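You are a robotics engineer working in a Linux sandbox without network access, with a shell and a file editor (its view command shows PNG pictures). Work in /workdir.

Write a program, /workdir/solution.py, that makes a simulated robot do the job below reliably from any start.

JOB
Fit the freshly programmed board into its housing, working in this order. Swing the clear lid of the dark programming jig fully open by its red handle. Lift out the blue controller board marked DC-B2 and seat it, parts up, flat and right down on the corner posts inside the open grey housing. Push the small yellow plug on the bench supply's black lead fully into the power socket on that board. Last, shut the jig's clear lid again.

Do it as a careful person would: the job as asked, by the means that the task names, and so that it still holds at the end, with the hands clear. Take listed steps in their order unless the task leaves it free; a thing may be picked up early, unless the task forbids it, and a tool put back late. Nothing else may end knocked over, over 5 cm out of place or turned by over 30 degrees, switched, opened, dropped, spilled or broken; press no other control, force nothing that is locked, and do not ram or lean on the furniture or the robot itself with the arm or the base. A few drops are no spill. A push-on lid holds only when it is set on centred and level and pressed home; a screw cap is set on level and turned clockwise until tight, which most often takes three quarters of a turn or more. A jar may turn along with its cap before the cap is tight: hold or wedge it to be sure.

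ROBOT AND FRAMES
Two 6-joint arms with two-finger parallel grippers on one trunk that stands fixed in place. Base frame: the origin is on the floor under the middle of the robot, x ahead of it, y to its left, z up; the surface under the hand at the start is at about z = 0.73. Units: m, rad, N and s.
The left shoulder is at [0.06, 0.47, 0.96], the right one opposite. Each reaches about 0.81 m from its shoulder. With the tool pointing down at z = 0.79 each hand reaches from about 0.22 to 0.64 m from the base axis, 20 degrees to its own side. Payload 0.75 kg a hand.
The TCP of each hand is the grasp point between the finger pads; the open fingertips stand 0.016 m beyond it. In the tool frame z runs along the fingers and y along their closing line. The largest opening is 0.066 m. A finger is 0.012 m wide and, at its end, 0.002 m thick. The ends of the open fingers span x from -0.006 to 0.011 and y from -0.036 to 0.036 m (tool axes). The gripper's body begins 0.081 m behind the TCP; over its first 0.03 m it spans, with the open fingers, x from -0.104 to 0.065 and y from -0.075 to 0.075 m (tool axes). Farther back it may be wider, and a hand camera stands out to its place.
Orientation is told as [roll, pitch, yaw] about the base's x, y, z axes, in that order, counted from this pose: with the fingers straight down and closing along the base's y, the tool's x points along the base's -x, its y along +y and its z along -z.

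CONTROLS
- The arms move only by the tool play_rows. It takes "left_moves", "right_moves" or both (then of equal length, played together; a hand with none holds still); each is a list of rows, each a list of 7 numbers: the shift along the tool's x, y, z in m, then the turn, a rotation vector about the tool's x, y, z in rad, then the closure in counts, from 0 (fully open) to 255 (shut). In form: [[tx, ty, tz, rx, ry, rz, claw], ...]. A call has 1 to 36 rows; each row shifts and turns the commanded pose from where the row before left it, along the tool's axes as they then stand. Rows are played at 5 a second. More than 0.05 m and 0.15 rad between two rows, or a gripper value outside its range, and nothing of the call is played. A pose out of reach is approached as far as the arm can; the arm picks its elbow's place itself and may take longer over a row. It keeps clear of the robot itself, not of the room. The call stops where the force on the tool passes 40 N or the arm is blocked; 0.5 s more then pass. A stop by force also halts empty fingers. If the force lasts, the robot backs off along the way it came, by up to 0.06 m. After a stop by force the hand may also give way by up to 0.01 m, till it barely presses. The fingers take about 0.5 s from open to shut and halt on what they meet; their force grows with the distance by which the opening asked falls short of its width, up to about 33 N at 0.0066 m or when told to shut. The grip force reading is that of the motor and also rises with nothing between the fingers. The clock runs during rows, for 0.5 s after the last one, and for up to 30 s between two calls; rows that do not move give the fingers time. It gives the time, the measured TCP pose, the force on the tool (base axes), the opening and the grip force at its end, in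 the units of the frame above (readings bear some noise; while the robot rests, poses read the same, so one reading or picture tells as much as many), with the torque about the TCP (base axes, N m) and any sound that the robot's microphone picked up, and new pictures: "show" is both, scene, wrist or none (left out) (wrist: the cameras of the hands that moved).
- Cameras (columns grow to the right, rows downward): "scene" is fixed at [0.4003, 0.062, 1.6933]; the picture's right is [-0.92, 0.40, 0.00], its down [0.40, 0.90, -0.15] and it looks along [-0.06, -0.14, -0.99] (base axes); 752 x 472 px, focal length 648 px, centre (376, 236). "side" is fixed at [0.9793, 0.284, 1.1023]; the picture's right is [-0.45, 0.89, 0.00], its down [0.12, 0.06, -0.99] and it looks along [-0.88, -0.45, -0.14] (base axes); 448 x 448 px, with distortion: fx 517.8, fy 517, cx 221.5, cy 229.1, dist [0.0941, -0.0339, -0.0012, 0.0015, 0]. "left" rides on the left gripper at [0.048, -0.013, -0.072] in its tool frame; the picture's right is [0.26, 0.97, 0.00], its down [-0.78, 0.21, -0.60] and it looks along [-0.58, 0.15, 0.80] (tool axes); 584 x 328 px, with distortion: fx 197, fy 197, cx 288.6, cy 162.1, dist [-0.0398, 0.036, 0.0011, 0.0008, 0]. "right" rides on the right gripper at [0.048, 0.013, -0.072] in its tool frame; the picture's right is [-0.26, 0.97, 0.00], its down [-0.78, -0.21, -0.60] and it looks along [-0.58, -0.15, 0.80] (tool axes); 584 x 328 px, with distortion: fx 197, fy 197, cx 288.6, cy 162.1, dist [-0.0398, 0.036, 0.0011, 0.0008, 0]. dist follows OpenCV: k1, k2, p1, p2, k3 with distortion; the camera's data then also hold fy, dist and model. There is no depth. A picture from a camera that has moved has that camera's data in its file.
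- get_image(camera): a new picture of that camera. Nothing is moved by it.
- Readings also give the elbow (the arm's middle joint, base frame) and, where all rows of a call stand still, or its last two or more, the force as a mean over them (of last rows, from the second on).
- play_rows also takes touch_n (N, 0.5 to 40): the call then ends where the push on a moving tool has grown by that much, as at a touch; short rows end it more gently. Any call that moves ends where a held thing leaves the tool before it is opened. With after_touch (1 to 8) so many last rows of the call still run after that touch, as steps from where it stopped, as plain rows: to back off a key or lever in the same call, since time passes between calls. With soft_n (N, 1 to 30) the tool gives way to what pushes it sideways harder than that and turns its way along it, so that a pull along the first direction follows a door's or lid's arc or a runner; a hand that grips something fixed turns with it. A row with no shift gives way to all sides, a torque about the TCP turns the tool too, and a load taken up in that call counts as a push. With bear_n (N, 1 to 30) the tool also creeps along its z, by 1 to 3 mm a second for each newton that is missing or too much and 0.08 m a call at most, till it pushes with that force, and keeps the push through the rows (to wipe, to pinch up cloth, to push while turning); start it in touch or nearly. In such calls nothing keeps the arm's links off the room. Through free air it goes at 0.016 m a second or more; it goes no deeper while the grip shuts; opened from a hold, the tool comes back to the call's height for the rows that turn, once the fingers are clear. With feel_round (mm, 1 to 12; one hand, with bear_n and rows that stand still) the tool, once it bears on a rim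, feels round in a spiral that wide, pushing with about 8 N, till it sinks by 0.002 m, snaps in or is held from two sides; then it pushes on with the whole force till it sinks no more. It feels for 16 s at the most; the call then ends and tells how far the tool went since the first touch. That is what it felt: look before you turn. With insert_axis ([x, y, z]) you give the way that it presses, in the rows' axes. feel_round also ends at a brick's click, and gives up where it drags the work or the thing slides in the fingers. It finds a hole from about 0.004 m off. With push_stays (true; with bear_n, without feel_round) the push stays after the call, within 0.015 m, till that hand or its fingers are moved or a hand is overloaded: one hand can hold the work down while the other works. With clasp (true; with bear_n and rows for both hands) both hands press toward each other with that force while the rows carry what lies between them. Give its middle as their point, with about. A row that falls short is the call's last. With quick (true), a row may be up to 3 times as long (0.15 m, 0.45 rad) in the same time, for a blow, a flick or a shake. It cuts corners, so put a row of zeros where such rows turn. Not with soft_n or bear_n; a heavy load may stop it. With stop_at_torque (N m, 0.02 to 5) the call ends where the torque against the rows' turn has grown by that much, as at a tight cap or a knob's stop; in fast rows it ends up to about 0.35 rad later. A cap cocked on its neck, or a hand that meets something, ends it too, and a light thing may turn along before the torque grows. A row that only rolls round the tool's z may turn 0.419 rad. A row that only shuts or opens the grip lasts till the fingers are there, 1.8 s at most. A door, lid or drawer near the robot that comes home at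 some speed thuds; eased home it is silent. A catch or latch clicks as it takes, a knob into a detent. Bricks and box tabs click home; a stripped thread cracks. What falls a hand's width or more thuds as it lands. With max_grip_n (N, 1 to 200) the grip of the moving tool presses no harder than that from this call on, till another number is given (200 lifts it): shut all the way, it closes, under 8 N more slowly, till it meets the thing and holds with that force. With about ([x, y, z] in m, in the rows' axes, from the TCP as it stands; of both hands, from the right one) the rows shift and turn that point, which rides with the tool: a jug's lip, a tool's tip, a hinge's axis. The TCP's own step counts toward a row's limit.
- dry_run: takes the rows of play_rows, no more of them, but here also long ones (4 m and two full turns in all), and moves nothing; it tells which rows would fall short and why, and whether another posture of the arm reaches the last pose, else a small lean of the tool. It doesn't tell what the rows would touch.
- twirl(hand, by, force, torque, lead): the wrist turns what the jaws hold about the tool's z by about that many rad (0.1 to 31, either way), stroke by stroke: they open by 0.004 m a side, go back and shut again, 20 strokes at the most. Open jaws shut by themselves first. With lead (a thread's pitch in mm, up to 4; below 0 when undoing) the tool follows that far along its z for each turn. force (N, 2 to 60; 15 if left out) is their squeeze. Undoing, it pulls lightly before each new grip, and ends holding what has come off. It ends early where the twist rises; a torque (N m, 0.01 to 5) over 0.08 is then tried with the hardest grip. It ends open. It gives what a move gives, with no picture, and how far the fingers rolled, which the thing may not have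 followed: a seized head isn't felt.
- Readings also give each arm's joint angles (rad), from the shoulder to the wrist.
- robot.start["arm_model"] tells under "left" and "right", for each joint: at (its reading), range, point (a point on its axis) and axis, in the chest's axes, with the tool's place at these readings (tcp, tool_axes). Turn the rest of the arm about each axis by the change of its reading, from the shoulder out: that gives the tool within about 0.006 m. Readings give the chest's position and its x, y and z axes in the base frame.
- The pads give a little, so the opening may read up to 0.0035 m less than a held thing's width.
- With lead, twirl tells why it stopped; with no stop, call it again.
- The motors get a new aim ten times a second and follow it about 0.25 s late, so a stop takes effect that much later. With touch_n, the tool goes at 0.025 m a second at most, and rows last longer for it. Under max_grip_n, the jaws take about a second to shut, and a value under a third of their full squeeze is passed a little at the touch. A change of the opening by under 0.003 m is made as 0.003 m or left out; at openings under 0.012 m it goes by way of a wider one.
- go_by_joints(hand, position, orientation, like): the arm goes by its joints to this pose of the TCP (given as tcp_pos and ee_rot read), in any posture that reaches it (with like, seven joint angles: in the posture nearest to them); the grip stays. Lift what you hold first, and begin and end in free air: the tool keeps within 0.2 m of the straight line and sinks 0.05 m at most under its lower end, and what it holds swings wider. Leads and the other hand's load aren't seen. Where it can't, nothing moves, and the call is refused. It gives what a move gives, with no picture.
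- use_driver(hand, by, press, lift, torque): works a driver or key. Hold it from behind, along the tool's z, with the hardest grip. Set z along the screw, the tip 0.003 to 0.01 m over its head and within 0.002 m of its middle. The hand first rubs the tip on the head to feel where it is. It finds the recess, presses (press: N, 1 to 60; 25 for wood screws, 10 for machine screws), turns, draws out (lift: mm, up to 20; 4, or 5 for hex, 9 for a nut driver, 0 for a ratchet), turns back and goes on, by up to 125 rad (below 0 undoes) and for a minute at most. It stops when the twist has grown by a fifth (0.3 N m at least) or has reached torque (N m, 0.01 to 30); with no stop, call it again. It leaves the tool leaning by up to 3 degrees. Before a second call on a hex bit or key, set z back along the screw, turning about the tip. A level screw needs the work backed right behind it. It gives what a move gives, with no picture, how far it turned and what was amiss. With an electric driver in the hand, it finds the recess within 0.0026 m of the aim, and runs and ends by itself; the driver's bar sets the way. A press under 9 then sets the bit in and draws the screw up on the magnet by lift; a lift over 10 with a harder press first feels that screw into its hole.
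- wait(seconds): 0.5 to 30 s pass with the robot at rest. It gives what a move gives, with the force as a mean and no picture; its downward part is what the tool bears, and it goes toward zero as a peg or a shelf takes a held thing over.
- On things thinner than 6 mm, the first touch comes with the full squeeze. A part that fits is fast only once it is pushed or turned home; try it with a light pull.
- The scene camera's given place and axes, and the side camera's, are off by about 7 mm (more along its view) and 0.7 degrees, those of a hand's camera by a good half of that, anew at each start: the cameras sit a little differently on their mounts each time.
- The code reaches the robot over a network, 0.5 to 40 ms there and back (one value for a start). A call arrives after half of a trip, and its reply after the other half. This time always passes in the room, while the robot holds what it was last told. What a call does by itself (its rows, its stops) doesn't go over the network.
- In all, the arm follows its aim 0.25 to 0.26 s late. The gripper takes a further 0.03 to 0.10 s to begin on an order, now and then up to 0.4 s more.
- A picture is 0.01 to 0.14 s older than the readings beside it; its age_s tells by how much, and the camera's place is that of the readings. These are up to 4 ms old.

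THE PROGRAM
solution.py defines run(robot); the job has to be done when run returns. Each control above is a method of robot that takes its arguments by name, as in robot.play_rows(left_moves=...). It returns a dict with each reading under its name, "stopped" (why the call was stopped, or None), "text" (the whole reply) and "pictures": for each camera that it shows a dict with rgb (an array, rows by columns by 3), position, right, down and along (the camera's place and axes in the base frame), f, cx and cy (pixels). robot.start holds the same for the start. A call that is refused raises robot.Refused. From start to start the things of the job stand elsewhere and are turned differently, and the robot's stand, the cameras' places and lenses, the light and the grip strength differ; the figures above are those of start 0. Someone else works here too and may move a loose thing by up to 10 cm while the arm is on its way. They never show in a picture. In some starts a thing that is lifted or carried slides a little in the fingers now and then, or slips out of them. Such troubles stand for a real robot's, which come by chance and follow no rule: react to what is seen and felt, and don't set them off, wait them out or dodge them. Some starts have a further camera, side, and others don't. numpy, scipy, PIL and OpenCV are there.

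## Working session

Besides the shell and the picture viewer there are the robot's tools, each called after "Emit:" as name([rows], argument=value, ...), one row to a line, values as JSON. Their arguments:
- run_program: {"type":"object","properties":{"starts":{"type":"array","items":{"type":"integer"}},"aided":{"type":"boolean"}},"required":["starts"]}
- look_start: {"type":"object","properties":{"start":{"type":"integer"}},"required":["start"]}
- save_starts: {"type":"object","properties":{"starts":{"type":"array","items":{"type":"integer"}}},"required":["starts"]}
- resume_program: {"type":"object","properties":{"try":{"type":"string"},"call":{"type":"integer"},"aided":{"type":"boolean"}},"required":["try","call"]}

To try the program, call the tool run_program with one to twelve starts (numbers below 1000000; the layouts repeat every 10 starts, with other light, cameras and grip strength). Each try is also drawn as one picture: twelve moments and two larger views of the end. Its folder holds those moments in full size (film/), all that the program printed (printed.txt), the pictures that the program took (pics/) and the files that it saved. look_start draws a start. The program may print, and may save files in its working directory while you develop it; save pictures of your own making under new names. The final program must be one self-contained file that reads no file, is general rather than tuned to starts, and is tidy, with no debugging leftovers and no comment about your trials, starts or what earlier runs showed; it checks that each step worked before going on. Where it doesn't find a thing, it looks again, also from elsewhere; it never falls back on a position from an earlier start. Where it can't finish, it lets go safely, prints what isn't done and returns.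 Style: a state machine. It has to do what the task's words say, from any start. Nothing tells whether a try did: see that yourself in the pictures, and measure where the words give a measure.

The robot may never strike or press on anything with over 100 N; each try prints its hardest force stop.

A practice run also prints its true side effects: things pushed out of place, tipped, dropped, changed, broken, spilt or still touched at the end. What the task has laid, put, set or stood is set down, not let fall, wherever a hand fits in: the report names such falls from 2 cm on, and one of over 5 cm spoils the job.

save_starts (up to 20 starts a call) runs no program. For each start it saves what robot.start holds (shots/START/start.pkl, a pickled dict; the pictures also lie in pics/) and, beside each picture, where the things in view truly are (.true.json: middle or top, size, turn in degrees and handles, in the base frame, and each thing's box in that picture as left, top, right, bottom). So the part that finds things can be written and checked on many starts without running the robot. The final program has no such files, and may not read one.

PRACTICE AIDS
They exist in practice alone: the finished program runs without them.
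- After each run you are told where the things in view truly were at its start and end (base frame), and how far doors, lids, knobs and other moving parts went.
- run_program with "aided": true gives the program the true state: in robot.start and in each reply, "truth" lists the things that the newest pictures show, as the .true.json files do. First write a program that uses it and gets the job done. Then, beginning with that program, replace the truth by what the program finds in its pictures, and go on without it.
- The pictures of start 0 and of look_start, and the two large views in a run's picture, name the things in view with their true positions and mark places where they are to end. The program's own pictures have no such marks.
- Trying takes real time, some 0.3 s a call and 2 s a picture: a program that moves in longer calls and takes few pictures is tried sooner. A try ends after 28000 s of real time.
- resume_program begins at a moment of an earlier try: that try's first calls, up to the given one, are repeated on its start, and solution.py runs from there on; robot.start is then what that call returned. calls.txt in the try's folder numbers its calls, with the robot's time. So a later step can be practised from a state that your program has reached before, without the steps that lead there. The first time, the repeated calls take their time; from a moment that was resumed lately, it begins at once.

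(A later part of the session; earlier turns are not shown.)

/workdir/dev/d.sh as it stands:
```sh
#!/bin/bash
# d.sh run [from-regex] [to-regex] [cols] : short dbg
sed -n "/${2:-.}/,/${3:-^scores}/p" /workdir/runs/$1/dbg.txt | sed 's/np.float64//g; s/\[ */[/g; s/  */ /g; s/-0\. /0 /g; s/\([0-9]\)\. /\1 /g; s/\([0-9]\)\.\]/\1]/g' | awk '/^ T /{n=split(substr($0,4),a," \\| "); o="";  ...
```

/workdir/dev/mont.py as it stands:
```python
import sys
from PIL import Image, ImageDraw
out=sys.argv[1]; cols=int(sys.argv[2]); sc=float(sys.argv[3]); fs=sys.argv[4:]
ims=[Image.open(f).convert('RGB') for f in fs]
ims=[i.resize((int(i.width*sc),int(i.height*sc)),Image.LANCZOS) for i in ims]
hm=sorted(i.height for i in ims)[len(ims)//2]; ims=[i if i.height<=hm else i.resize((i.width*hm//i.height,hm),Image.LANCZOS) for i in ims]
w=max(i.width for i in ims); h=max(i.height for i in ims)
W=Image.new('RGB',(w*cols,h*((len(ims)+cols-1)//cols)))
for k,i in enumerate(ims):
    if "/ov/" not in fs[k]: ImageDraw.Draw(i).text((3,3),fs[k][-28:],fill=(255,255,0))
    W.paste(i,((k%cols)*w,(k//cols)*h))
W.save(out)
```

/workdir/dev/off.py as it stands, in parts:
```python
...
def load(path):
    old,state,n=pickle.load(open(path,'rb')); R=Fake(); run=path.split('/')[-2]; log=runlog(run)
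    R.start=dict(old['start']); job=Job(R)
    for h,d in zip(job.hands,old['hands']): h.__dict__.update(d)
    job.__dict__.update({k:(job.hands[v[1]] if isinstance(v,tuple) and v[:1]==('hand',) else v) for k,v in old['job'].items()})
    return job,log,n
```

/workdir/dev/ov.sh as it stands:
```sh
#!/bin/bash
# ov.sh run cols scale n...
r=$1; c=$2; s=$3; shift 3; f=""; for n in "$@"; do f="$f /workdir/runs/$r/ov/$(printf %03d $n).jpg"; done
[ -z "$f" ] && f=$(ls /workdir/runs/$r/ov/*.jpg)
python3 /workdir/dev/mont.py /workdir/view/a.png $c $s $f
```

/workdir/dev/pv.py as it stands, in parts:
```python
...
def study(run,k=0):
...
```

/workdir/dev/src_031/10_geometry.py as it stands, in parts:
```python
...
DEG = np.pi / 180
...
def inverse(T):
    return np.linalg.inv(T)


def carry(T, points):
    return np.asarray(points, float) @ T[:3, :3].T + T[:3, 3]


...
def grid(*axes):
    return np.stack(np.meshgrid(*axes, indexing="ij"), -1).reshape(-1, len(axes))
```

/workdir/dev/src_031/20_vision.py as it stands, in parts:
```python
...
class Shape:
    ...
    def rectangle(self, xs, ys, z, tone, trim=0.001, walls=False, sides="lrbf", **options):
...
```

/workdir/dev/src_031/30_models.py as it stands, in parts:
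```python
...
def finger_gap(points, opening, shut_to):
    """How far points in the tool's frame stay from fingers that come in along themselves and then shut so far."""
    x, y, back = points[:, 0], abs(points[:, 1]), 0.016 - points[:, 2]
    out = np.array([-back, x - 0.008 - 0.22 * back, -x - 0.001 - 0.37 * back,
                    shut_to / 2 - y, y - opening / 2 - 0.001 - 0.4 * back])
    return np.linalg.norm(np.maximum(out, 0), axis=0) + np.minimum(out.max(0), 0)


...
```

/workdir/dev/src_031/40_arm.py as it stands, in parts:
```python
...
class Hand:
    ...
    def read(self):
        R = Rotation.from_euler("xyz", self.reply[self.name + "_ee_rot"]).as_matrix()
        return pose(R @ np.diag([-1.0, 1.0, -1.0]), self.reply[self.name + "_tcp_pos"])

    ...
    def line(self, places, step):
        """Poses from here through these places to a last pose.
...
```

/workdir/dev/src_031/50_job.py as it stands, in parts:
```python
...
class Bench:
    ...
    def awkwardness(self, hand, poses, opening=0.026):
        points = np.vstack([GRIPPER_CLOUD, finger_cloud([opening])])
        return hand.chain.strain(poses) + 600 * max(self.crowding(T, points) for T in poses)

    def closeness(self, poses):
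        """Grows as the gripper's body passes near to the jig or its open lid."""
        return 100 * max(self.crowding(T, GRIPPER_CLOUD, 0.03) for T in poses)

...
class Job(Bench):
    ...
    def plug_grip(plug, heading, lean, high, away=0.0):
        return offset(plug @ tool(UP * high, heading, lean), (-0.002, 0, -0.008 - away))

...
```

```bash
cd /workdir && dev/d.sh 034_start105 '== take_plug' '== aim_plug 166' 170; dev/ov.sh 034_start105 3 0.7 100 102 110 114 120 124 139 144 153
```

```text
== take_plug 102 lid 95
 choice [(0.044), (78.95849044653917), (30.0), (0.0)] 0.76 1.6s
103 r grip ((0.044),) w43.9 0.1
104 r at [595.5 -207.8 818.7] miss [2.8 0.9 5.2] 1.0 w43.9 
105 r at [600.6 -206.2 827.1] miss [-2.3 -0.7 -3.2] 0.6 w43.9 
 T | brd 411,-84,747 y-135 t0 | hou 410,-85,746 y-135 t0 | lid 95.0 | plg 624,-174,748 y128 t0
107 r at [600.2 -183.7 796.2] miss [1.3 -0.3 1.7] 0.4 w43.9 
 T | jig 527,69,788 y-136 t0
109 r at [604.1 -174.4 777.7] miss [0.1 -0.8 0.3] 0.2 w43.9 
111 r at [605.6 -165.7 756.4] miss [0.6 -0.1 2.6] 0.2 w43.9 
112 r at [603.6 -167.4 755.9] miss [2.6 1.6 3.1] 0.6 w43.9 
113 r at [605.7 -165.8 759.1] miss [0.5 0 -0.1] 0.3 w43.9 
115 r grip (0,) w13.0 33.0
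116 r at [604.5 -166 806.3] miss [1.3 0.3 6.9] 0.7 w13.0 
== aim_plug 116 lid 95
 choice [70] 4.60 0.4s
117 r at [417.1 -58.4 820 ] miss [-2.7 -1.4 -5.6] 0.7 w13.0 
118 r at [415.3 -58.3 817.8] miss [-0.9 -1.5 -3.4] 0.4 w13.0 
119 r at [414.4 -61.1 814.8] miss [0 1.3 -0.4] 0.2 w12.7 
 T | plg 432,-67,807 y112 t2
 agree r [391.3 -80.9 743 ] y45.0 t0.0 twist [0.2 -0.9 1.9] shift [-21 6.6 -0.8]
 plugerr [0.5 -1 -0.3] foot [-1.1 -1 35.3] tilt 4/2 held [0.2 -0.3 -0.3]
121 r at [413 -60.1 793.6] miss [1.2 0.6 1 ] 0.2 w13.2 
 T | plg 431,-65,786 y105 t2
 agree r [391.3 -80.9 743 ] y45.0 t0.0 twist [0 -0.9 1.8] shift [-21.1 6.6 -1 ]
 plugerr [1.7 -1.5 -0.4] foot [-0.8 0.3 14.1] tilt 2/2 held [1.3 -0.7 0 ]
123 r at [413.4 -60.7 787 ] miss [0 0.1 0.4] 0.3 w13.4 
 T | plg 432,-65,779 y105 t1
 agree r [391.3 -80.9 743 ] y45.0 t0.0 twist [0.1 -1.1 1.6] shift [-21.4 6.6 -0.7]
 plugerr [1.2 -1.1 0.4] foot [0 0.1 7.9] tilt 1/1 held [1.3 -0.7 0 ]
125 r at [413.4 -61.3 784.9] miss [0 0.8 0.5] 0.3 w13.4 
126 r at [412.9 -60.8 784.7] miss [0.5 0.3 0.7] 0.2 w13.7 
127 r at [413.7 -60.5 785.5] miss [-0.3 0 -0.1] 0.3 w13.7 
128 r at [414 -59.6 778.3] miss [-0.6 -0.9 -3.9] 0.6 F[0 0 -0.5] read [-6.9 -5.6 8.6] w13.7 s0.472
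== feel_socket 128 lid 95
== push_plug 128 lid 95
129 r at [413.7 -60.6 774.1] miss [0.3 1 3.2] 1.1 F[0.3 0.3 -4 ] read [-6.1 -4.1 8.5] w13.4 s0.472
130 r at [413.5 -60.9 773 ] miss [0.5 1.3 4.3] 1.2 F[0.5 1 -6 ] read [-8 -6.3 11 ] w12.5 s0.472
131 r at [413.6 -60.8 772.8] miss [0.4 1.2 4.5] 1.5 F[0.9 1.8 -8 ] read [-5.3 -6.8 13.7] w12.5 s0.473
132 r at [413.2 -60.2 772.6] miss [0.8 0.6 4.7] 1.4 F[1.3 2.5 -10 ] read [3.5 -0.3 16.8] w12.5 s0.472
133 r at [413.2 -60.2 772.6] miss [0.8 0.6 4.7] 1.9 F[1.8 3 -12 ] read [2.3 -0.3 18.8] w12.5 s0.472
134 r at [413.3 -60.1 772.5] miss [0.7 0.5 4.8] 2.0 F[2.3 3.4 -14 ] read [-1.2 -3.8 22.4] w12.5 s0.473
135 r at [413.1 -59.8 772.4] miss [0.9 0.2 4.9] 2.1 F[2.8 3.8 -16 ] read [-8.9 -9.1 25.2] w12.2 s0.473
137 r at [414.2 -59.3 790.9] miss [0.1 0.3 3.1] 0.4 w12.2 
== aim_plug 137 lid 95
 choice [70] 0.04 0.0s
138 r at [414.7 -59.1 810.2] miss [0 0.8 1.9] 0.1 w12.2 
 T | brd 410,-85,747 y-136 t0 | hou 410,-84,746 y-135 t0 | plg 433,-64,810 y104 t1
 agree r [391.3 -80.9 743 ] y45.0 t0.0 twist [0.2 -1.5 2.7] shift [-20.8 7.8 -0.5]
 plugerr [-0.9 -1.1 -5.1] foot [0.9 -0.3 33.4] tilt 0/1 held [0 0 0]
140 r at [415.3 -57.2 793.3] miss [-0.6 -1.1 -1.3] 0.3 w12.2 
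141 r at [414.2 -58.3 791.5] miss [0.5 0 0.5] 0.3 w12.2 
 T | plg 432,-64,791 y103 t1
 agree r [391.3 -80.9 743 ] y45.0 t0.0 twist [-0.1 -1.4 2.7] shift [-20.7 8.4 -0.4]
 plugerr [-0.8 -0.9 -4.9] foot [-0.1 0.6 14.6] tilt 1/1 held [0 0 0]
143 r at [414.3 -58.9 784.8] miss [0.4 0.6 0.3] 0.4 w12.2 
 T | plg 432,-65,784 y103 t1
 agree r [391.3 -80.9 743 ] y45.0 t0.0 twist [0 -1.5 2.8] shift [-21.2 8.5 -0.3]
 plugerr [-1.1 -0.5 -4.7] foot [-1 0.1 7.8] tilt 0/1 held [0 0 0]
145 r at [414.5 -58 783.5] miss [0.2 -0.2 -0.4] 0.3 w12.2 
146 r at [415.3 -58.1 773.9] miss [-0.6 -0.1 -1.8] 0.1 F[0 0 -0.5] read [-10.7 -10.1 8 ] w12.2 s0.473
== feel_socket 146 lid 95
147 r at [416 -57.2 793.1] miss [-0.7 -0.9 0.8] 0.2 w12.2 
== aim_plug 147 lid 95
 choice [80] 0.30 0.0s
148 r at [416.4 -54 807.8] miss [-0.7 0.1 0.3] 0.1 w12.2 
 T | brd 410,-84,747 y-136 t0 | plg 435,-61,807 y112 t1
 agree r [391.3 -80.9 743 ] y45.0 t0.0 twist [0.3 -1.3 2.7] shift [-21.1 6.1 -0.7]
 plugerr [-6.3 0.1 -1.1] foot [-1.2 -2.2 34.4] tilt 0/1 held [0 0 0]
150 r at [416.9 -53.5 789 ] miss [-1.2 -0.4 -1 ] 0.3 w12.2 
 T | plg 435,-58,788 y112 t1
 agree r [391.3 -80.9 743 ] y45.0 t0.0 twist [0 -0.5 3 ] shift [-20.9 7 -1.4]
 plugerr [-5.3 -0.3 -1.2] foot [1.7 0.1 15.3] tilt 1/1 held [0 0 0]
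152 r at [415.9 -53.7 780.5] miss [-0.1 -0.3 0.5] 0.3 w12.2 
 T | plg 434,-59,781 y112 t1
 agree r [391.3 -80.9 743 ] y45.0 t0.0 twist [0.1 -0.7 3 ] shift [-21.1 7.3 -1.1]
 plugerr [-5.1 0.1 -1.8] foot [0.4 0.4 7.7] tilt 0/1 held [0 0 0]
154 r at [415.7 -54.1 779.1] miss [0 0.1 0 ] 0.1 w12.2 
155 r at [415.5 -54 772.3] miss [0.2 0 -4.2] 0.3 F[0 0 -0.5] read [-6.7 -7.4 10.7] w12.2 s0.483
== feel_socket 155 lid 95
== push_plug 155 lid 95
156 r at [414.8 -54.1 771.1] miss [0.7 0.1 0.2] 0.7 F[0.3 0.3 -4 ] read [-2.7 -2.5 10.5] w12.2 s0.483
157 r at [414.8 -54.5 770.8] miss [0.7 0.5 0.5] 1.0 F[0.7 0.5 -6 ] read [-0.2 2.6 13.5] w12.2 s0.483
158 r at [414.7 -54.5 770.7] miss [0.8 0.5 0.6] 1.6 F[1.2 0.9 -8 ] read [-5.8 -2 17.5] w12.2 s0.483
159 r at [415 -54.2 770.4] miss [0.5 0.2 0.9] 1.8 F[1.7 1.3 -10 ] read [-2.5 -0.8 20.8] w12.2 s0.483
160 r at [415.1 -54.2 770.1] miss [0.4 0.2 1.2] 2.4 F[2.1 1.6 -12 ] read [-5.8 -2 24.1] w12.2 s0.483
161 r at [415.3 -54.3 770 ] miss [0.2 0.3 1.3] 2.3 F[2.5 1.8 -14 ] read [-7.9 -3 25 ] w12.2 s0.483
162 r at [415.2 -54.5 769.4] miss [0.3 0.5 1.9] 2.6 F[2.7 2.1 -16 ] read [-7.2 -2 27.1] w12.2 s0.483
163 r at [415 -55.1 768.1] miss [0.5 1.1 3.2] 2.8 F[3 2.5 -18 ] read [-1 4 29.8] w12.2 s0.483
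164 r at [415.1 -55.3 767.3] miss [0.4 1.3 4 ] 3.3 F[3.3 3.2 -20 ] read [-2.9 1.3 30.8] w12.2 s0.483
166 r at [413.6 -55.9 784.2] miss [1 0.9 3.4] 0.3 w12.2 
== aim_plug 166 lid 95
```

View /workdir/view/a.png

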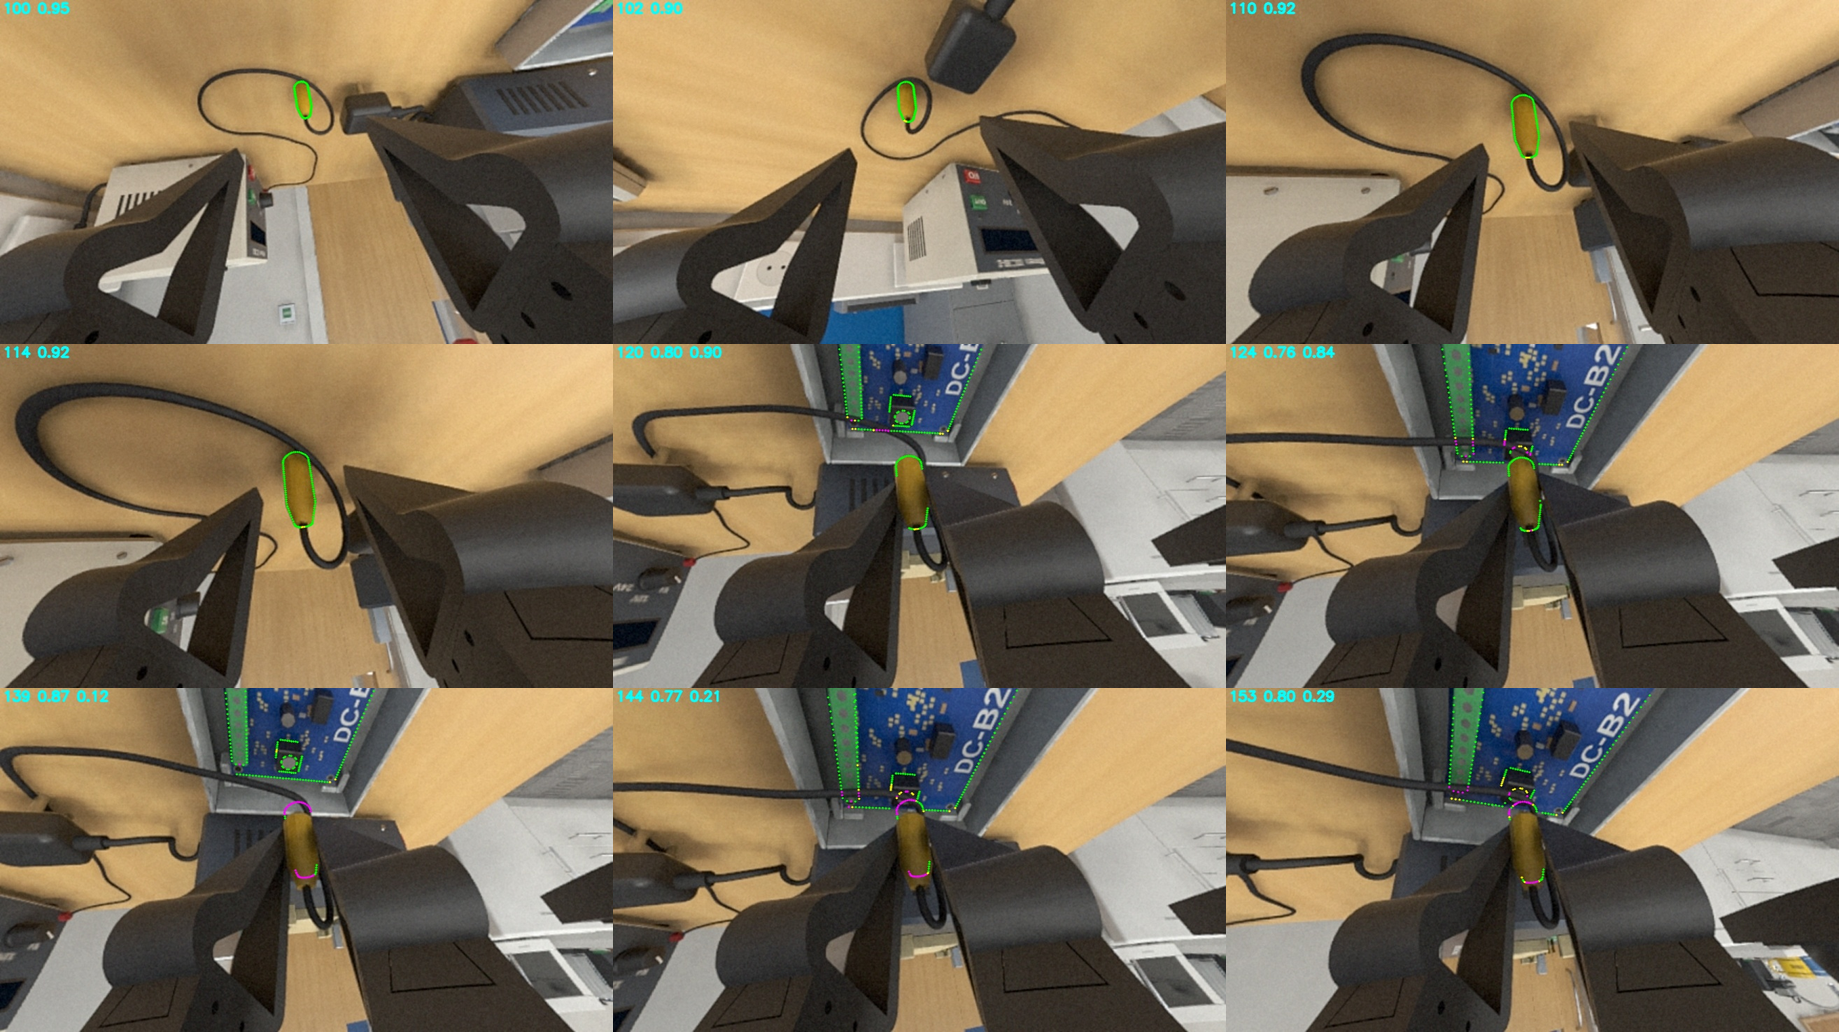

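```bash
cd /workdir && cat dev/pt.py dev/off.py dev/pv.py; cat dev/exp.py | head -80; ls dev
```

```text
exec(open('dev/pv.py').read()); import time,sys
ref=pickle.load(open('dev/leadref.pkl','rb'))
runs=sys.argv[1:] or [r.split('/')[1] for r in sorted(glob.glob('runs/02[589]_*')+glob.glob('runs/03*')) if glob.glob(r+'/st_*_take_plug.pkl')]
class Stop(Exception): pass
def one(run):
    t0=time.time(); job,st=study(run); e=job.easiest; C=[]
    def ez(c,t):
        r=e(c,t); C.append((r,[d for d,x in c if x==r][0],t(*r))); raise Stop
    job.easiest=ez
    l=ref[run[-1]]; dev=np.linalg.norm(job.lead[:31,None]-l,axis=2).min(1).max()*1e3; p=job.plug
    try: job.take_plug()
    except Stop: pass
    (op,h,le,hi),d,t=C[0]; G=job.plug_grip(np.eye(4),h,le,hi)
    ad=job.jig@level([-0.092,-0.193,0],0); box=carry(ad,grid(np.linspace(-.018,.018,10),np.linspace(-.02,.02,10),np.linspace(0,.043,10)))
    return ' '.join([run[1:].replace('_start',' '),st,''.join('x' if not r else 'S' if stands(T) else 'L' for v,T,r in job.seen),f'dev {dev:.0f} n{len(job.around)} | {h:.0f},{le:.0f},{op*1e3:.0f},{hi*1e3} d{d:.1f} t{t:.1f} gap {finger_gap(carry(inverse(G),l),op,op).min()*1e3-1.5:.1f} shut {finger_gap(carry(inverse(G),l),op,.013).min()*1e3-1.5:.1f} adapter {finger_gap(carry(inverse(p@G),box),op,op).min()*1e3:.0f} {time.time()-t0:.0f}s'])
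from multiprocessing import Pool
for s in Pool(4).imap(one,sorted(runs,key=lambda r:r[-1])): print(s,flush=True)
# offline: load a Job from a state pickle
exec(open('/workdir/dev/ld.py').read())
import __main__
class Fake:
    class Refused(Exception): pass
def load(path):
    old,state,n=pickle.load(open(path,'rb')); R=Fake(); run=path.split('/')[-2]; log=runlog(run)
    R.start=dict(old['start']); job=Job(R)
    for h,d in zip(job.hands,old['hands']): h.__dict__.update(d)
    job.__dict__.update({k:(job.hands[v[1]] if isinstance(v,tuple) and v[:1]==('hand',) else v) for k,v in old['job'].items()})
    return job,log,n
# replay study_plug offline on logged pictures
exec(open('/workdir/dev/off.py').read())
def study(run,k=0):
    fs=sorted(glob.glob(f'/workdir/runs/{run}/st_*_study_plug.pkl') or glob.glob(f'/workdir/runs/{run}/st_*_take_plug.pkl'),key=lambda s:int(s.split('st_')[-1].split('_')[0]))
    job,log,n=load(fs[k]); raw=pickle.load(open(f'/workdir/runs/{run}/log.pkl','rb'))['log']
    scene=[r for m,c,kw,r in raw if m<=n and c=='get_image' and kw['camera']=='scene'][-1]
    job.overview=(View(scene['pictures']['scene']),job.plug[:3,3]); job.plug=resting_plugs(job.plug[:3,3])[0]
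    shots=iter([m for m,c,kw,r in raw if m>n and c=='get_image']); hand=job.hands[1]; job.seen=[]; job.repeats=0
    class R:
        def get_image(s,camera): hand.reply=log[next(shots)]; return hand.reply
    hand.robot=R(); job.park=job.travel=job.withdraw=hand.grip=hand.settle=hand.move=lambda *a,**k:True
    sp=job.sight_plug
    def sp2(h,v,*a): r=sp(h,v,*a); job.seen.append((v,job.plug,r)); return r
    job.sight_plug=sp2
    return job,job.study_plug()

_wp = Job.watch_plug
def _wp2(s, *a):
    r = _wp(s, *a); T = _S['truth']
    try:
        b = T['controller board']; B = level(np.array(b['centre']) - UP * .004, (b['yaw'] + 180) * DEG); P = inverse(s.seat()) @ s.hand.pose @ s.held
        e = P[:3, :3].T @ (carry(P, [0, 0, -.003]) - carry(inverse(B), T['supply lead plug']['centre']))
        dbg('   plugerr', e * 1e3, 'foot', (carry(P, FOOT) - SOCKET) * 1e3, f"tilt {tilt_of(P)/DEG:.0f}/{T['supply lead plug']['tilt']} held", (inverse(s.pinched) @ s.held)[:3, 3] * 1e3)
    except Exception as ex: dbg('   plugerr', ex)
    return r
Job.watch_plug = _wp2
_sh = Job.sits_home
def _sh2(offs):
    o = np.mean(offs, 0); dbg('   sits', o.mean(0) * 1e3, f'zmax {o[:,2].max()*1e3:.1f} xymax {abs(o[:,:2]).max()*1e3:.1f}', len(offs)); return _sh(offs)
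Job.sits_home = staticmethod(_sh2)

def _exp_lid(s):
    s.park(*s.hands); return "shut_lid"
Job.exp = _exp_lid
_co = Job.check_open
def _co2(s):
    r = _co(s)
    return "shut_lid" if r == "take_board" and json.load(open('/workdir/dev/cfg.json')).get('lidonly') else r
Job.check_open = _co2


_gh = Job.grip_handle
def _gh2(s, *a):
    if json.load(open('/workdir/dev/cfg.json')).get('holdonly'): raise KeyboardInterrupt
    return _gh(s, *a)
Job.grip_handle = _gh2

def _stand(s):
    hand = s.hand; at = s.plug[:3, 3] + s.lead[5]; way = s.lead[3] - s.lead[7]
    dbg('lead', (s.lead[:16] * 1e3).T, 'plug', s.plug[:3, 3] * 1e3, 'foot dir', -s.plug[:3, 2])
    az = np.arctan2(way[1], way[0]) / DEG
    def G(heading, lean, roll, h): return offset(tool([*at[:2], TABLE + h], heading, lean, roll), (-0.0035, 0, -0.016))
    ch = s.easiest([(0.03 * abs(l) + 0.03 * abs(r), (az + t, l, r)) for t in (0, 180, -180) for l in range(-30, 31, 6) for r in (-20, -10, 0, 10, 20)],
                   lambda *c: s.awkwardness(hand, [G(*c, 0.008), G(*c, 0.08)]))
    hand.grip(0.016); s.travel(hand, G(*ch, 0.06))
    for h in (0.06, 0.03, 0.012):
        hand.settle(G(*ch, h), 0.002); s.sight_plug(hand, hand.view(), 0.03, 0.4); at = s.plug[:3, 3] + s.lead[5]
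    hand.settle(G(*ch, 0.008), 0.001); hand.move(G(*ch, -0.002), 0.003, force=-0.5 * UP); hand.view()
    hand.grip(0); hand.view()
    for h in (0.02, 0.04, 0.07):
        hand.move(G(*ch, h), 0.01); hand.view()
    sign = 1 if abs(wrap((ch[0] - az) * DEG)) > 1 else -1
    for l in (20, 40):
        hand.move(G(ch[0], sign * l, ch[2], 0.07), 0.01); hand.view()
    raise KeyboardInterrupt
if __import__('json').load(open('/workdir/dev/cfg.json')).get('standexp'): Job.stand_plug = _stand

_CFG = __import__('json').load(open('/workdir/dev/cfg.json'))
_ap = Job.aim_plug
def _ap2(s):
    if _CFG.get('drop') is not None and not _S.get('dropped') and s.hand.holds:
        _S['dropped'] = 1; hand = s.hand; path = hand.line([s.over_socket(0.035, hand.heading)], 0.02)
        share = _CFG['drop'] if _CFG['drop'] >= 0 else np.random.default_rng(int(s.robot.start['right_tcp_pos'][0] * 1e4)).uniform(0, 1)
        hand.follow(path[:max(1, int(round(share * len(path))))]); hand.grip(0.02); hand.grip(0); dbg('DROPPED', share)
    return _ap(s)
Job.aim_plug = _ap2
__pycache__
build.sh
cfg.json
clear.py
d.sh
draw.py
ev1.py
ev2.py
ev3.py
exp.py
fitk.py
fitk2.py
g1.py
g2.py
g3.py
g4.py
g5.py
g6.py
g7.py
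h1.py
id.py
id2.py
j1.py
j2.py
jumps.py
ld.py
lead.py
leadref.pkl
lib.py
lp.py
lp2.py
mont.py
moves.py
off.py
ov.sh
p1.py
p2.py
p3.py
p4.py
p5.py
pt.py
pv.py
reach.py
replay.py
replay2.py
s.sh
small.pkl
src_023
src_028
src_029
src_031
src_old1
src_old2
src_old3
src_old4
sub.py
summ.py
tail.py
tw.py
vis.py
z.py
zoom.py
```

```bash
cd /workdir && cat > dev/l5.py <<'E'
exec(open('dev/pv.py').read()); import sys
ref=pickle.load(open('dev/leadref.pkl','rb'))
import matplotlib; matplotlib.use('Agg'); import matplotlib.pyplot as plt
runs=[r.split('/')[1] for r in sorted(glob.glob('runs/0[23]*_start*5')) if glob.glob(r+'/st_*_take_plug.pkl')]
print(runs)
fig,ax=plt.subplots(1,3,figsize=(18,6)); out={}
for run in runs:
    try: job,st=study(run)
    except Exception as e: print(run,e); continue
    l=job.lead*1e3; out[run]=(job.lead,job.around,job.plug)
    ax[0].plot(l[:,0],l[:,1],'.-',label=run); a=128*DEG; u=l@[np.cos(a),np.sin(a),0]; v=l@[-np.sin(a),np.cos(a),0]
    ax[1].plot(u,l[:,2],'.-'); ax[2].plot(v,l[:,2],'.-')
l=ref['5']*1e3; ax[0].plot(l[:,0],l[:,1],'k-',lw=3); u=l@[np.cos(a),np.sin(a),0]; v=l@[-np.sin(a),np.cos(a),0]; ax[1].plot(u,l[:,2],'k-',lw=3); ax[2].plot(v,l[:,2],'k-',lw=3)
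for x in ax: x.set_aspect('equal'); x.grid()
ax[0].add_patch(plt.Circle((0,0),6.5,color='y')); ax[0].legend(); plt.tight_layout(); plt.savefig('view/a.png',dpi=80)
pickle.dump(out,open('dev/l5.pkl','wb'))
E
OMP_NUM_THREADS=1 python3 dev/l5.py
```

```text
Traceback (most recent call last):
  File "/workdir/dev/l5.py", line 3, in <module>
    import matplotlib; matplotlib.use('Agg'); import matplotlib.pyplot as plt
    ^^^^^^^^^^^^^^^^^
ModuleNotFoundError: No module named 'matplotlib'
```

View /workdir/view/a.png

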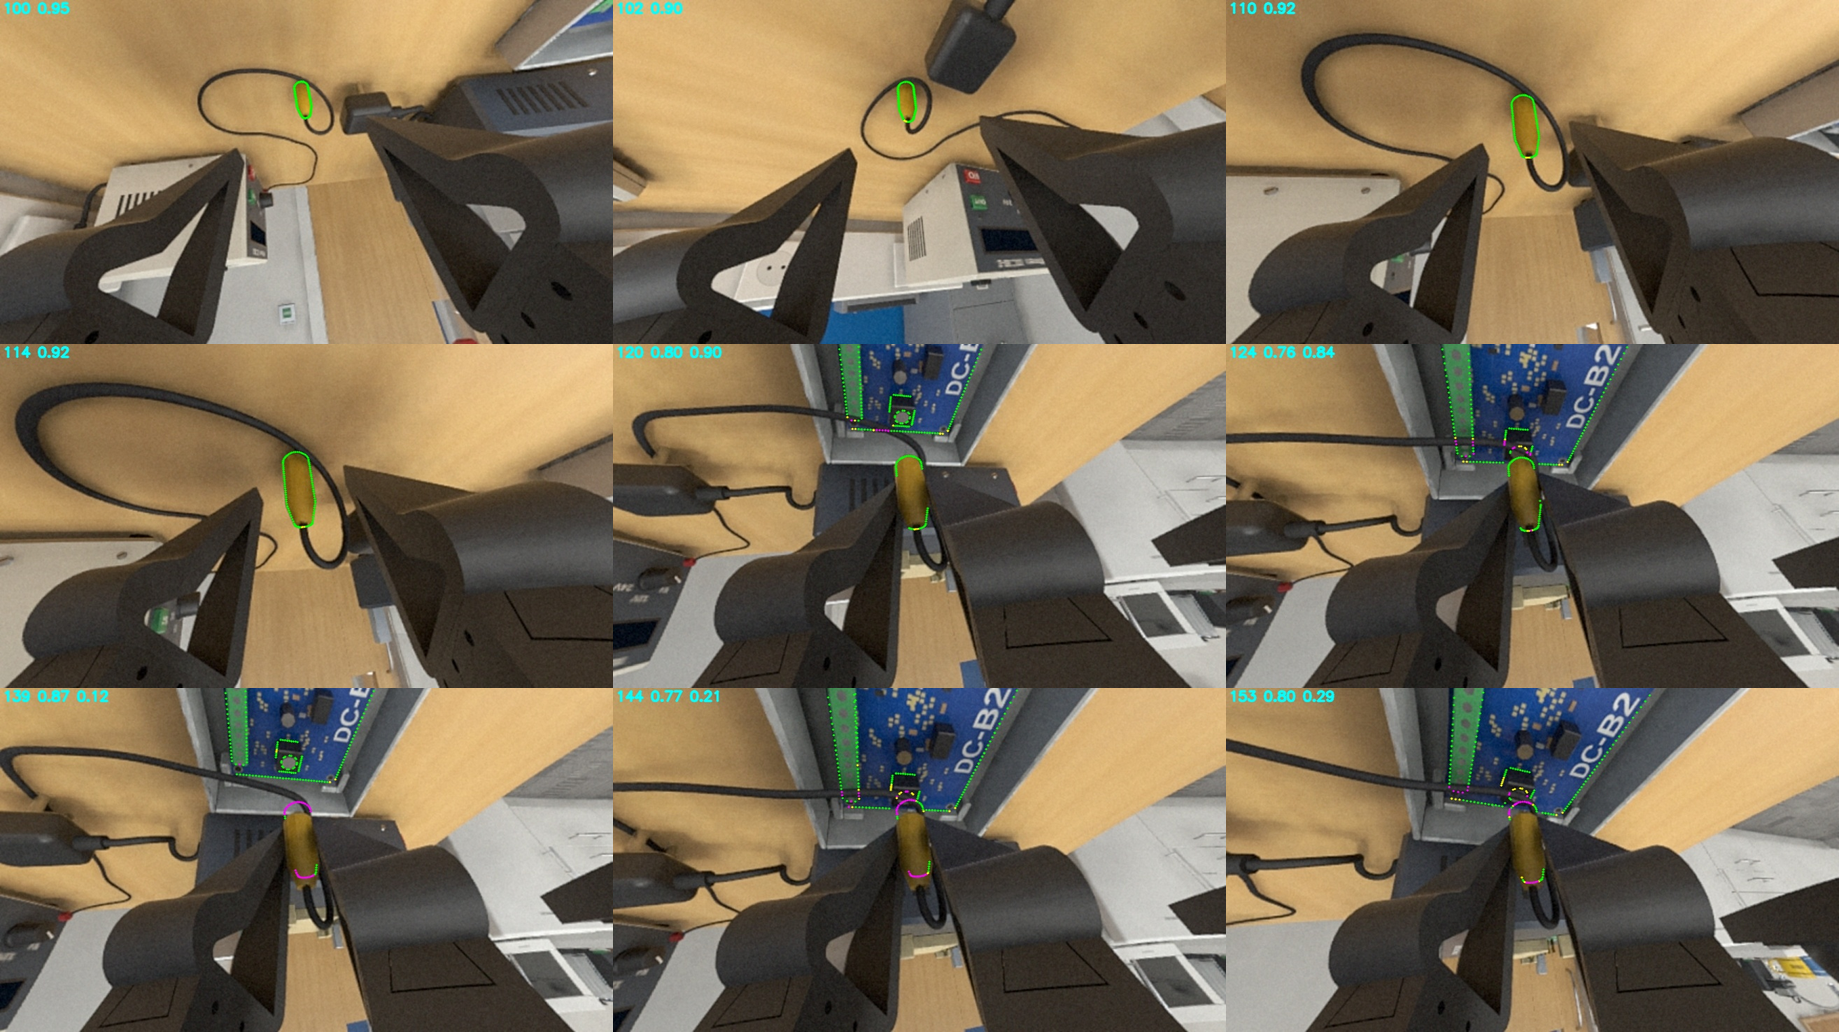

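```bash
cd /workdir && cat > dev/l5.py <<'E'
exec(open('dev/pv.py').read()); import sys
ref=pickle.load(open('dev/leadref.pkl','rb'))
runs=[r.split('/')[1] for r in sorted(glob.glob('runs/0[23]*_start*')) if glob.glob(r+'/st_*_take_plug.pkl') and r[5:8]>='025']
def one(run):
    try: job,st=study(run)
    except Exception as e: return None
    return (job.lead,job.around,job.plug)
from multiprocessing import Pool
out={r:o for r,o in zip(runs,Pool(2).map(one,runs)) if o}
pickle.dump(out,open('dev/l5.pkl','wb')); print(list(out))
im=np.full((600,1800,3),255,np.uint8); cols=[(255,0,0),(0,160,0),(0,0,255),(200,120,0),(200,0,200),(0,170,170),(120,120,120)]
def draw(l,c,w):
    a=128*DEG; u=l@[np.cos(a),np.sin(a),0]; v=l@[-np.sin(a),np.cos(a),0]
    for k,(x,y) in enumerate(((l[:,0],l[:,1]),(u,l[:,2]),(v,l[:,2]))):
        cv2.polylines(im,[np.int32(np.c_[300+600*k+x*6e3,300-y*6e3])],False,c,w,cv2.LINE_AA)
for k in range(3):
    for g in range(-50,51,10):
        cv2.line(im,(300+600*k+g*6,0),(300+600*k+g*6,600),(220,220,220)); cv2.line(im,(0,300+g*6),(1800,300+g*6),(220,220,220))
cv2.circle(im,(300,300),39,(0,200,255),-1)
for k in (1,2): cv2.rectangle(im,(300+600*k-39,300-90),(300+600*k+39,300+126),(0,200,255),-1)
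draw(ref['5'],(0,0,0),3)
for i,r in enumerate([r for r in out if r[-1]=='5']):
    draw(out[r][0],cols[i%7],1); cv2.putText(im,r,(5,20+20*i),0,.6,cols[i%7],2)
cv2.imwrite('view/a.png',im)
E
OMP_NUM_THREADS=1 python3 dev/l5.py
```

```text
['025_start53', '025_start54', '025_start59', '025_start61', '025_start65', '025_start66', '028_start0', '028_start33', '028_start4', '028_start72', '028_start77', '028_start78', '029_start72', '029_start77', '029_start80', '029_start83', '029_start85', '029_start86', '030_start80', '030_start83', '030_start85', '031_start85', '034_start101', '034_start102', '034_start103', '034_start104', '034_start105', '034_start107', '034_start108', '034_start109']
```

View /workdir/view/a.png

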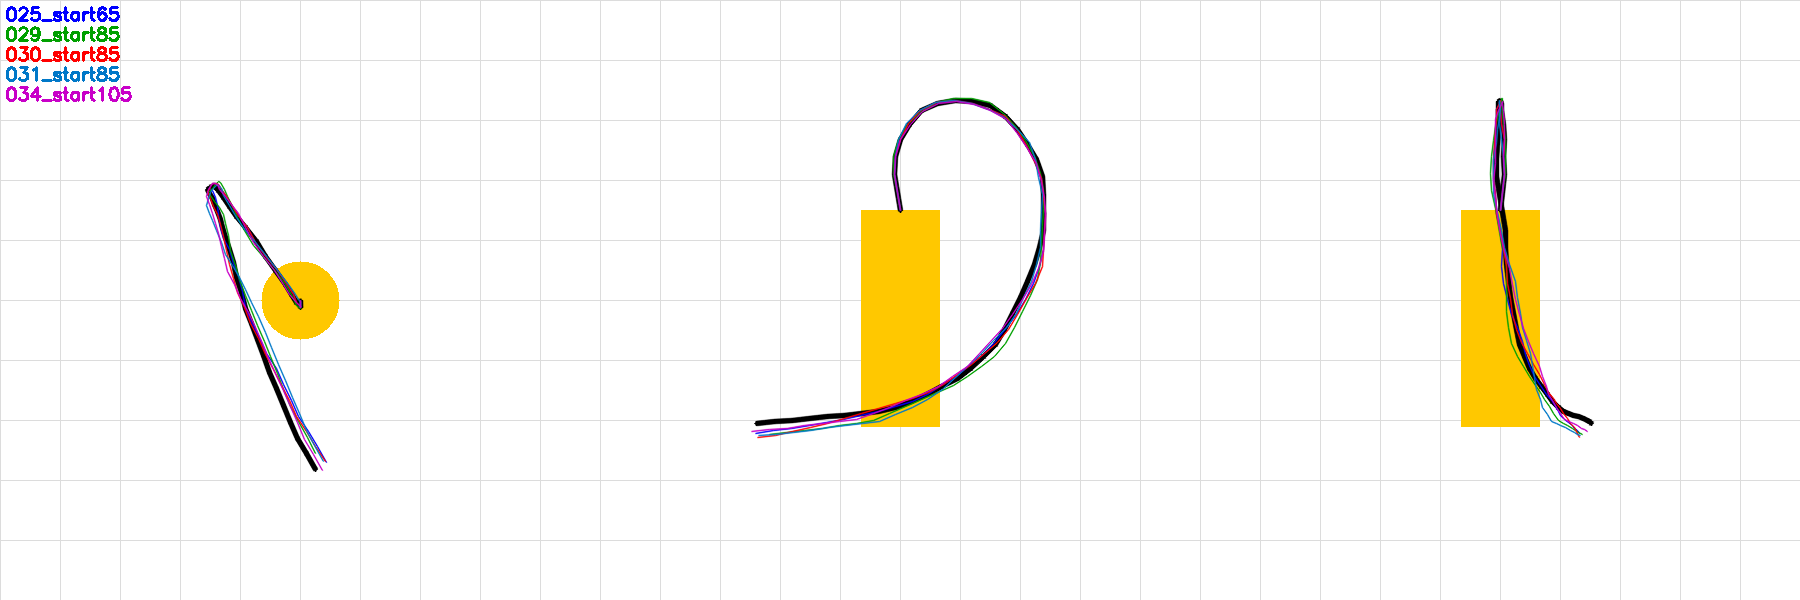

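```bash
cd /workdir && cat > dev/l5b.py <<'E'
exec(open('dev/pv.py').read()); import sys
from functools import cache
out=pickle.load(open('dev/l5.pkl','rb')); run=sys.argv[1]
job,log,n=load(sorted(glob.glob(f'runs/{run}/st_*_take_plug.pkl'))[0]); lead,around,job.plug=out[run]; hand=job.hands[1]
@cache
def trouble(heading, lean):
    poses = [job.plug_grip(job.plug, heading, lean, 0, away) for away in (0, 0.075)]
    return job.awkwardness(hand, poses, 0.035) + job.closeness(poses)
rows=[]
for h in range(-60,111,10):
  for le in (6,12,18,24,30,36,42):
    t=trouble(h,le)
    if t>8: continue
    for hi in (0,.0025,.005,.0075):
      G=inverse(job.plug_grip(np.eye(4),h,le,hi)); l=carry(G,lead); a=carry(G,around)
      for op in (.022,.028,.035,.044):
        g=finger_gap(l,op,op).min(); far=l[abs(l[:,1])>0.005]; s=finger_gap(far,op,0).min()
        rows.append((min(g,s)*1e3,h,le,hi*1e3,op*1e3,g*1e3,s*1e3,t,np.sum(finger_gap(a,op,op)<.002)))
rows.sort(reverse=True)
for hi in (0,2.5,5,7.5):
  print('high',hi)
  for r in [r for r in rows if r[3]==hi][:9]: print('  min %.1f h%d l%d hi%.1f op%d  app %.1f shut %.1f t %.1f n%d'%r)
E
OMP_NUM_THREADS=1 python3 dev/l5b.py 034_start105
```

```text
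high 0
  min 3.8 h90 l36 hi0.0 op22  app 3.8 shut 3.8 t 3.3 n15
  min 3.7 h90 l30 hi0.0 op22  app 3.7 shut 3.7 t 4.2 n15
  min 3.6 h90 l24 hi0.0 op22  app 3.6 shut 3.6 t 5.9 n18
  min 3.5 h90 l42 hi0.0 op22  app 3.5 shut 3.5 t 3.2 n16
  min 3.2 h90 l30 hi0.0 op44  app 9.5 shut 3.2 t 4.2 n0
  min 3.2 h90 l30 hi0.0 op35  app 5.5 shut 3.2 t 4.2 n8
  min 3.2 h90 l30 hi0.0 op28  app 3.5 shut 3.2 t 4.2 n23
  min 3.2 h80 l30 hi0.0 op22  app 3.2 shut 3.2 t 0.9 n16
  min 3.2 h90 l42 hi0.0 op44  app 9.4 shut 3.2 t 3.2 n0
high 2.5
  min 5.8 h90 l36 hi2.5 op22  app 5.8 shut 5.8 t 3.3 n5
  min 5.8 h90 l30 hi2.5 op22  app 5.8 shut 5.8 t 4.2 n5
  min 5.8 h90 l42 hi2.5 op22  app 5.8 shut 5.8 t 3.2 n6
  min 5.1 h80 l36 hi2.5 op22  app 5.1 shut 5.1 t 0.6 n7
  min 5.0 h90 l42 hi2.5 op28  app 5.1 shut 5.0 t 3.2 n17
  min 5.0 h90 l42 hi2.5 op44  app 9.9 shut 5.0 t 3.2 n0
  min 5.0 h90 l42 hi2.5 op35  app 6.6 shut 5.0 t 3.2 n8
  min 5.0 h90 l30 hi2.5 op44  app 10.2 shut 5.0 t 4.2 n0
  min 5.0 h90 l30 hi2.5 op35  app 6.7 shut 5.0 t 4.2 n8
high 5
  min 7.9 h90 l36 hi5.0 op22  app 7.9 shut 7.9 t 3.3 n1
  min 7.8 h90 l42 hi5.0 op22  app 7.8 shut 7.8 t 3.2 n1
  min 7.0 h90 l36 hi5.0 op28  app 7.0 shut 7.0 t 3.3 n11
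  min 6.9 h90 l36 hi5.0 op44  app 10.9 shut 6.9 t 3.3 n0
  min 6.9 h90 l36 hi5.0 op35  app 8.0 shut 6.9 t 3.3 n8
  min 6.9 h90 l42 hi5.0 op28  app 7.0 shut 6.9 t 3.2 n10
  min 6.8 h90 l42 hi5.0 op44  app 10.7 shut 6.8 t 3.2 n0
  min 6.8 h90 l42 hi5.0 op35  app 7.8 shut 6.8 t 3.2 n8
  min 6.8 h80 l42 hi5.0 op22  app 6.8 shut 6.8 t 0.5 n2
high 7.5
  min 9.9 h90 l42 hi7.5 op22  app 9.9 shut 9.9 t 3.2 n0
  min 8.8 h90 l36 hi7.5 op28  app 8.9 shut 8.8 t 3.3 n7
  min 8.8 h90 l36 hi7.5 op22  app 9.0 shut 8.8 t 3.3 n0
  min 8.7 h90 l42 hi7.5 op28  app 8.7 shut 8.7 t 3.2 n9
  min 8.7 h90 l36 hi7.5 op44  app 11.7 shut 8.7 t 3.3 n0
  min 8.7 h90 l36 hi7.5 op35  app 9.3 shut 8.7 t 3.3 n7
  min 8.4 h90 l42 hi7.5 op44  app 11.5 shut 8.4 t 3.2 n0
  min 8.4 h90 l42 hi7.5 op35  app 9.1 shut 8.4 t 3.2 n9
  min 8.0 h80 l42 hi7.5 op22  app 8.9 shut 8.0 t 0.5 n0
```

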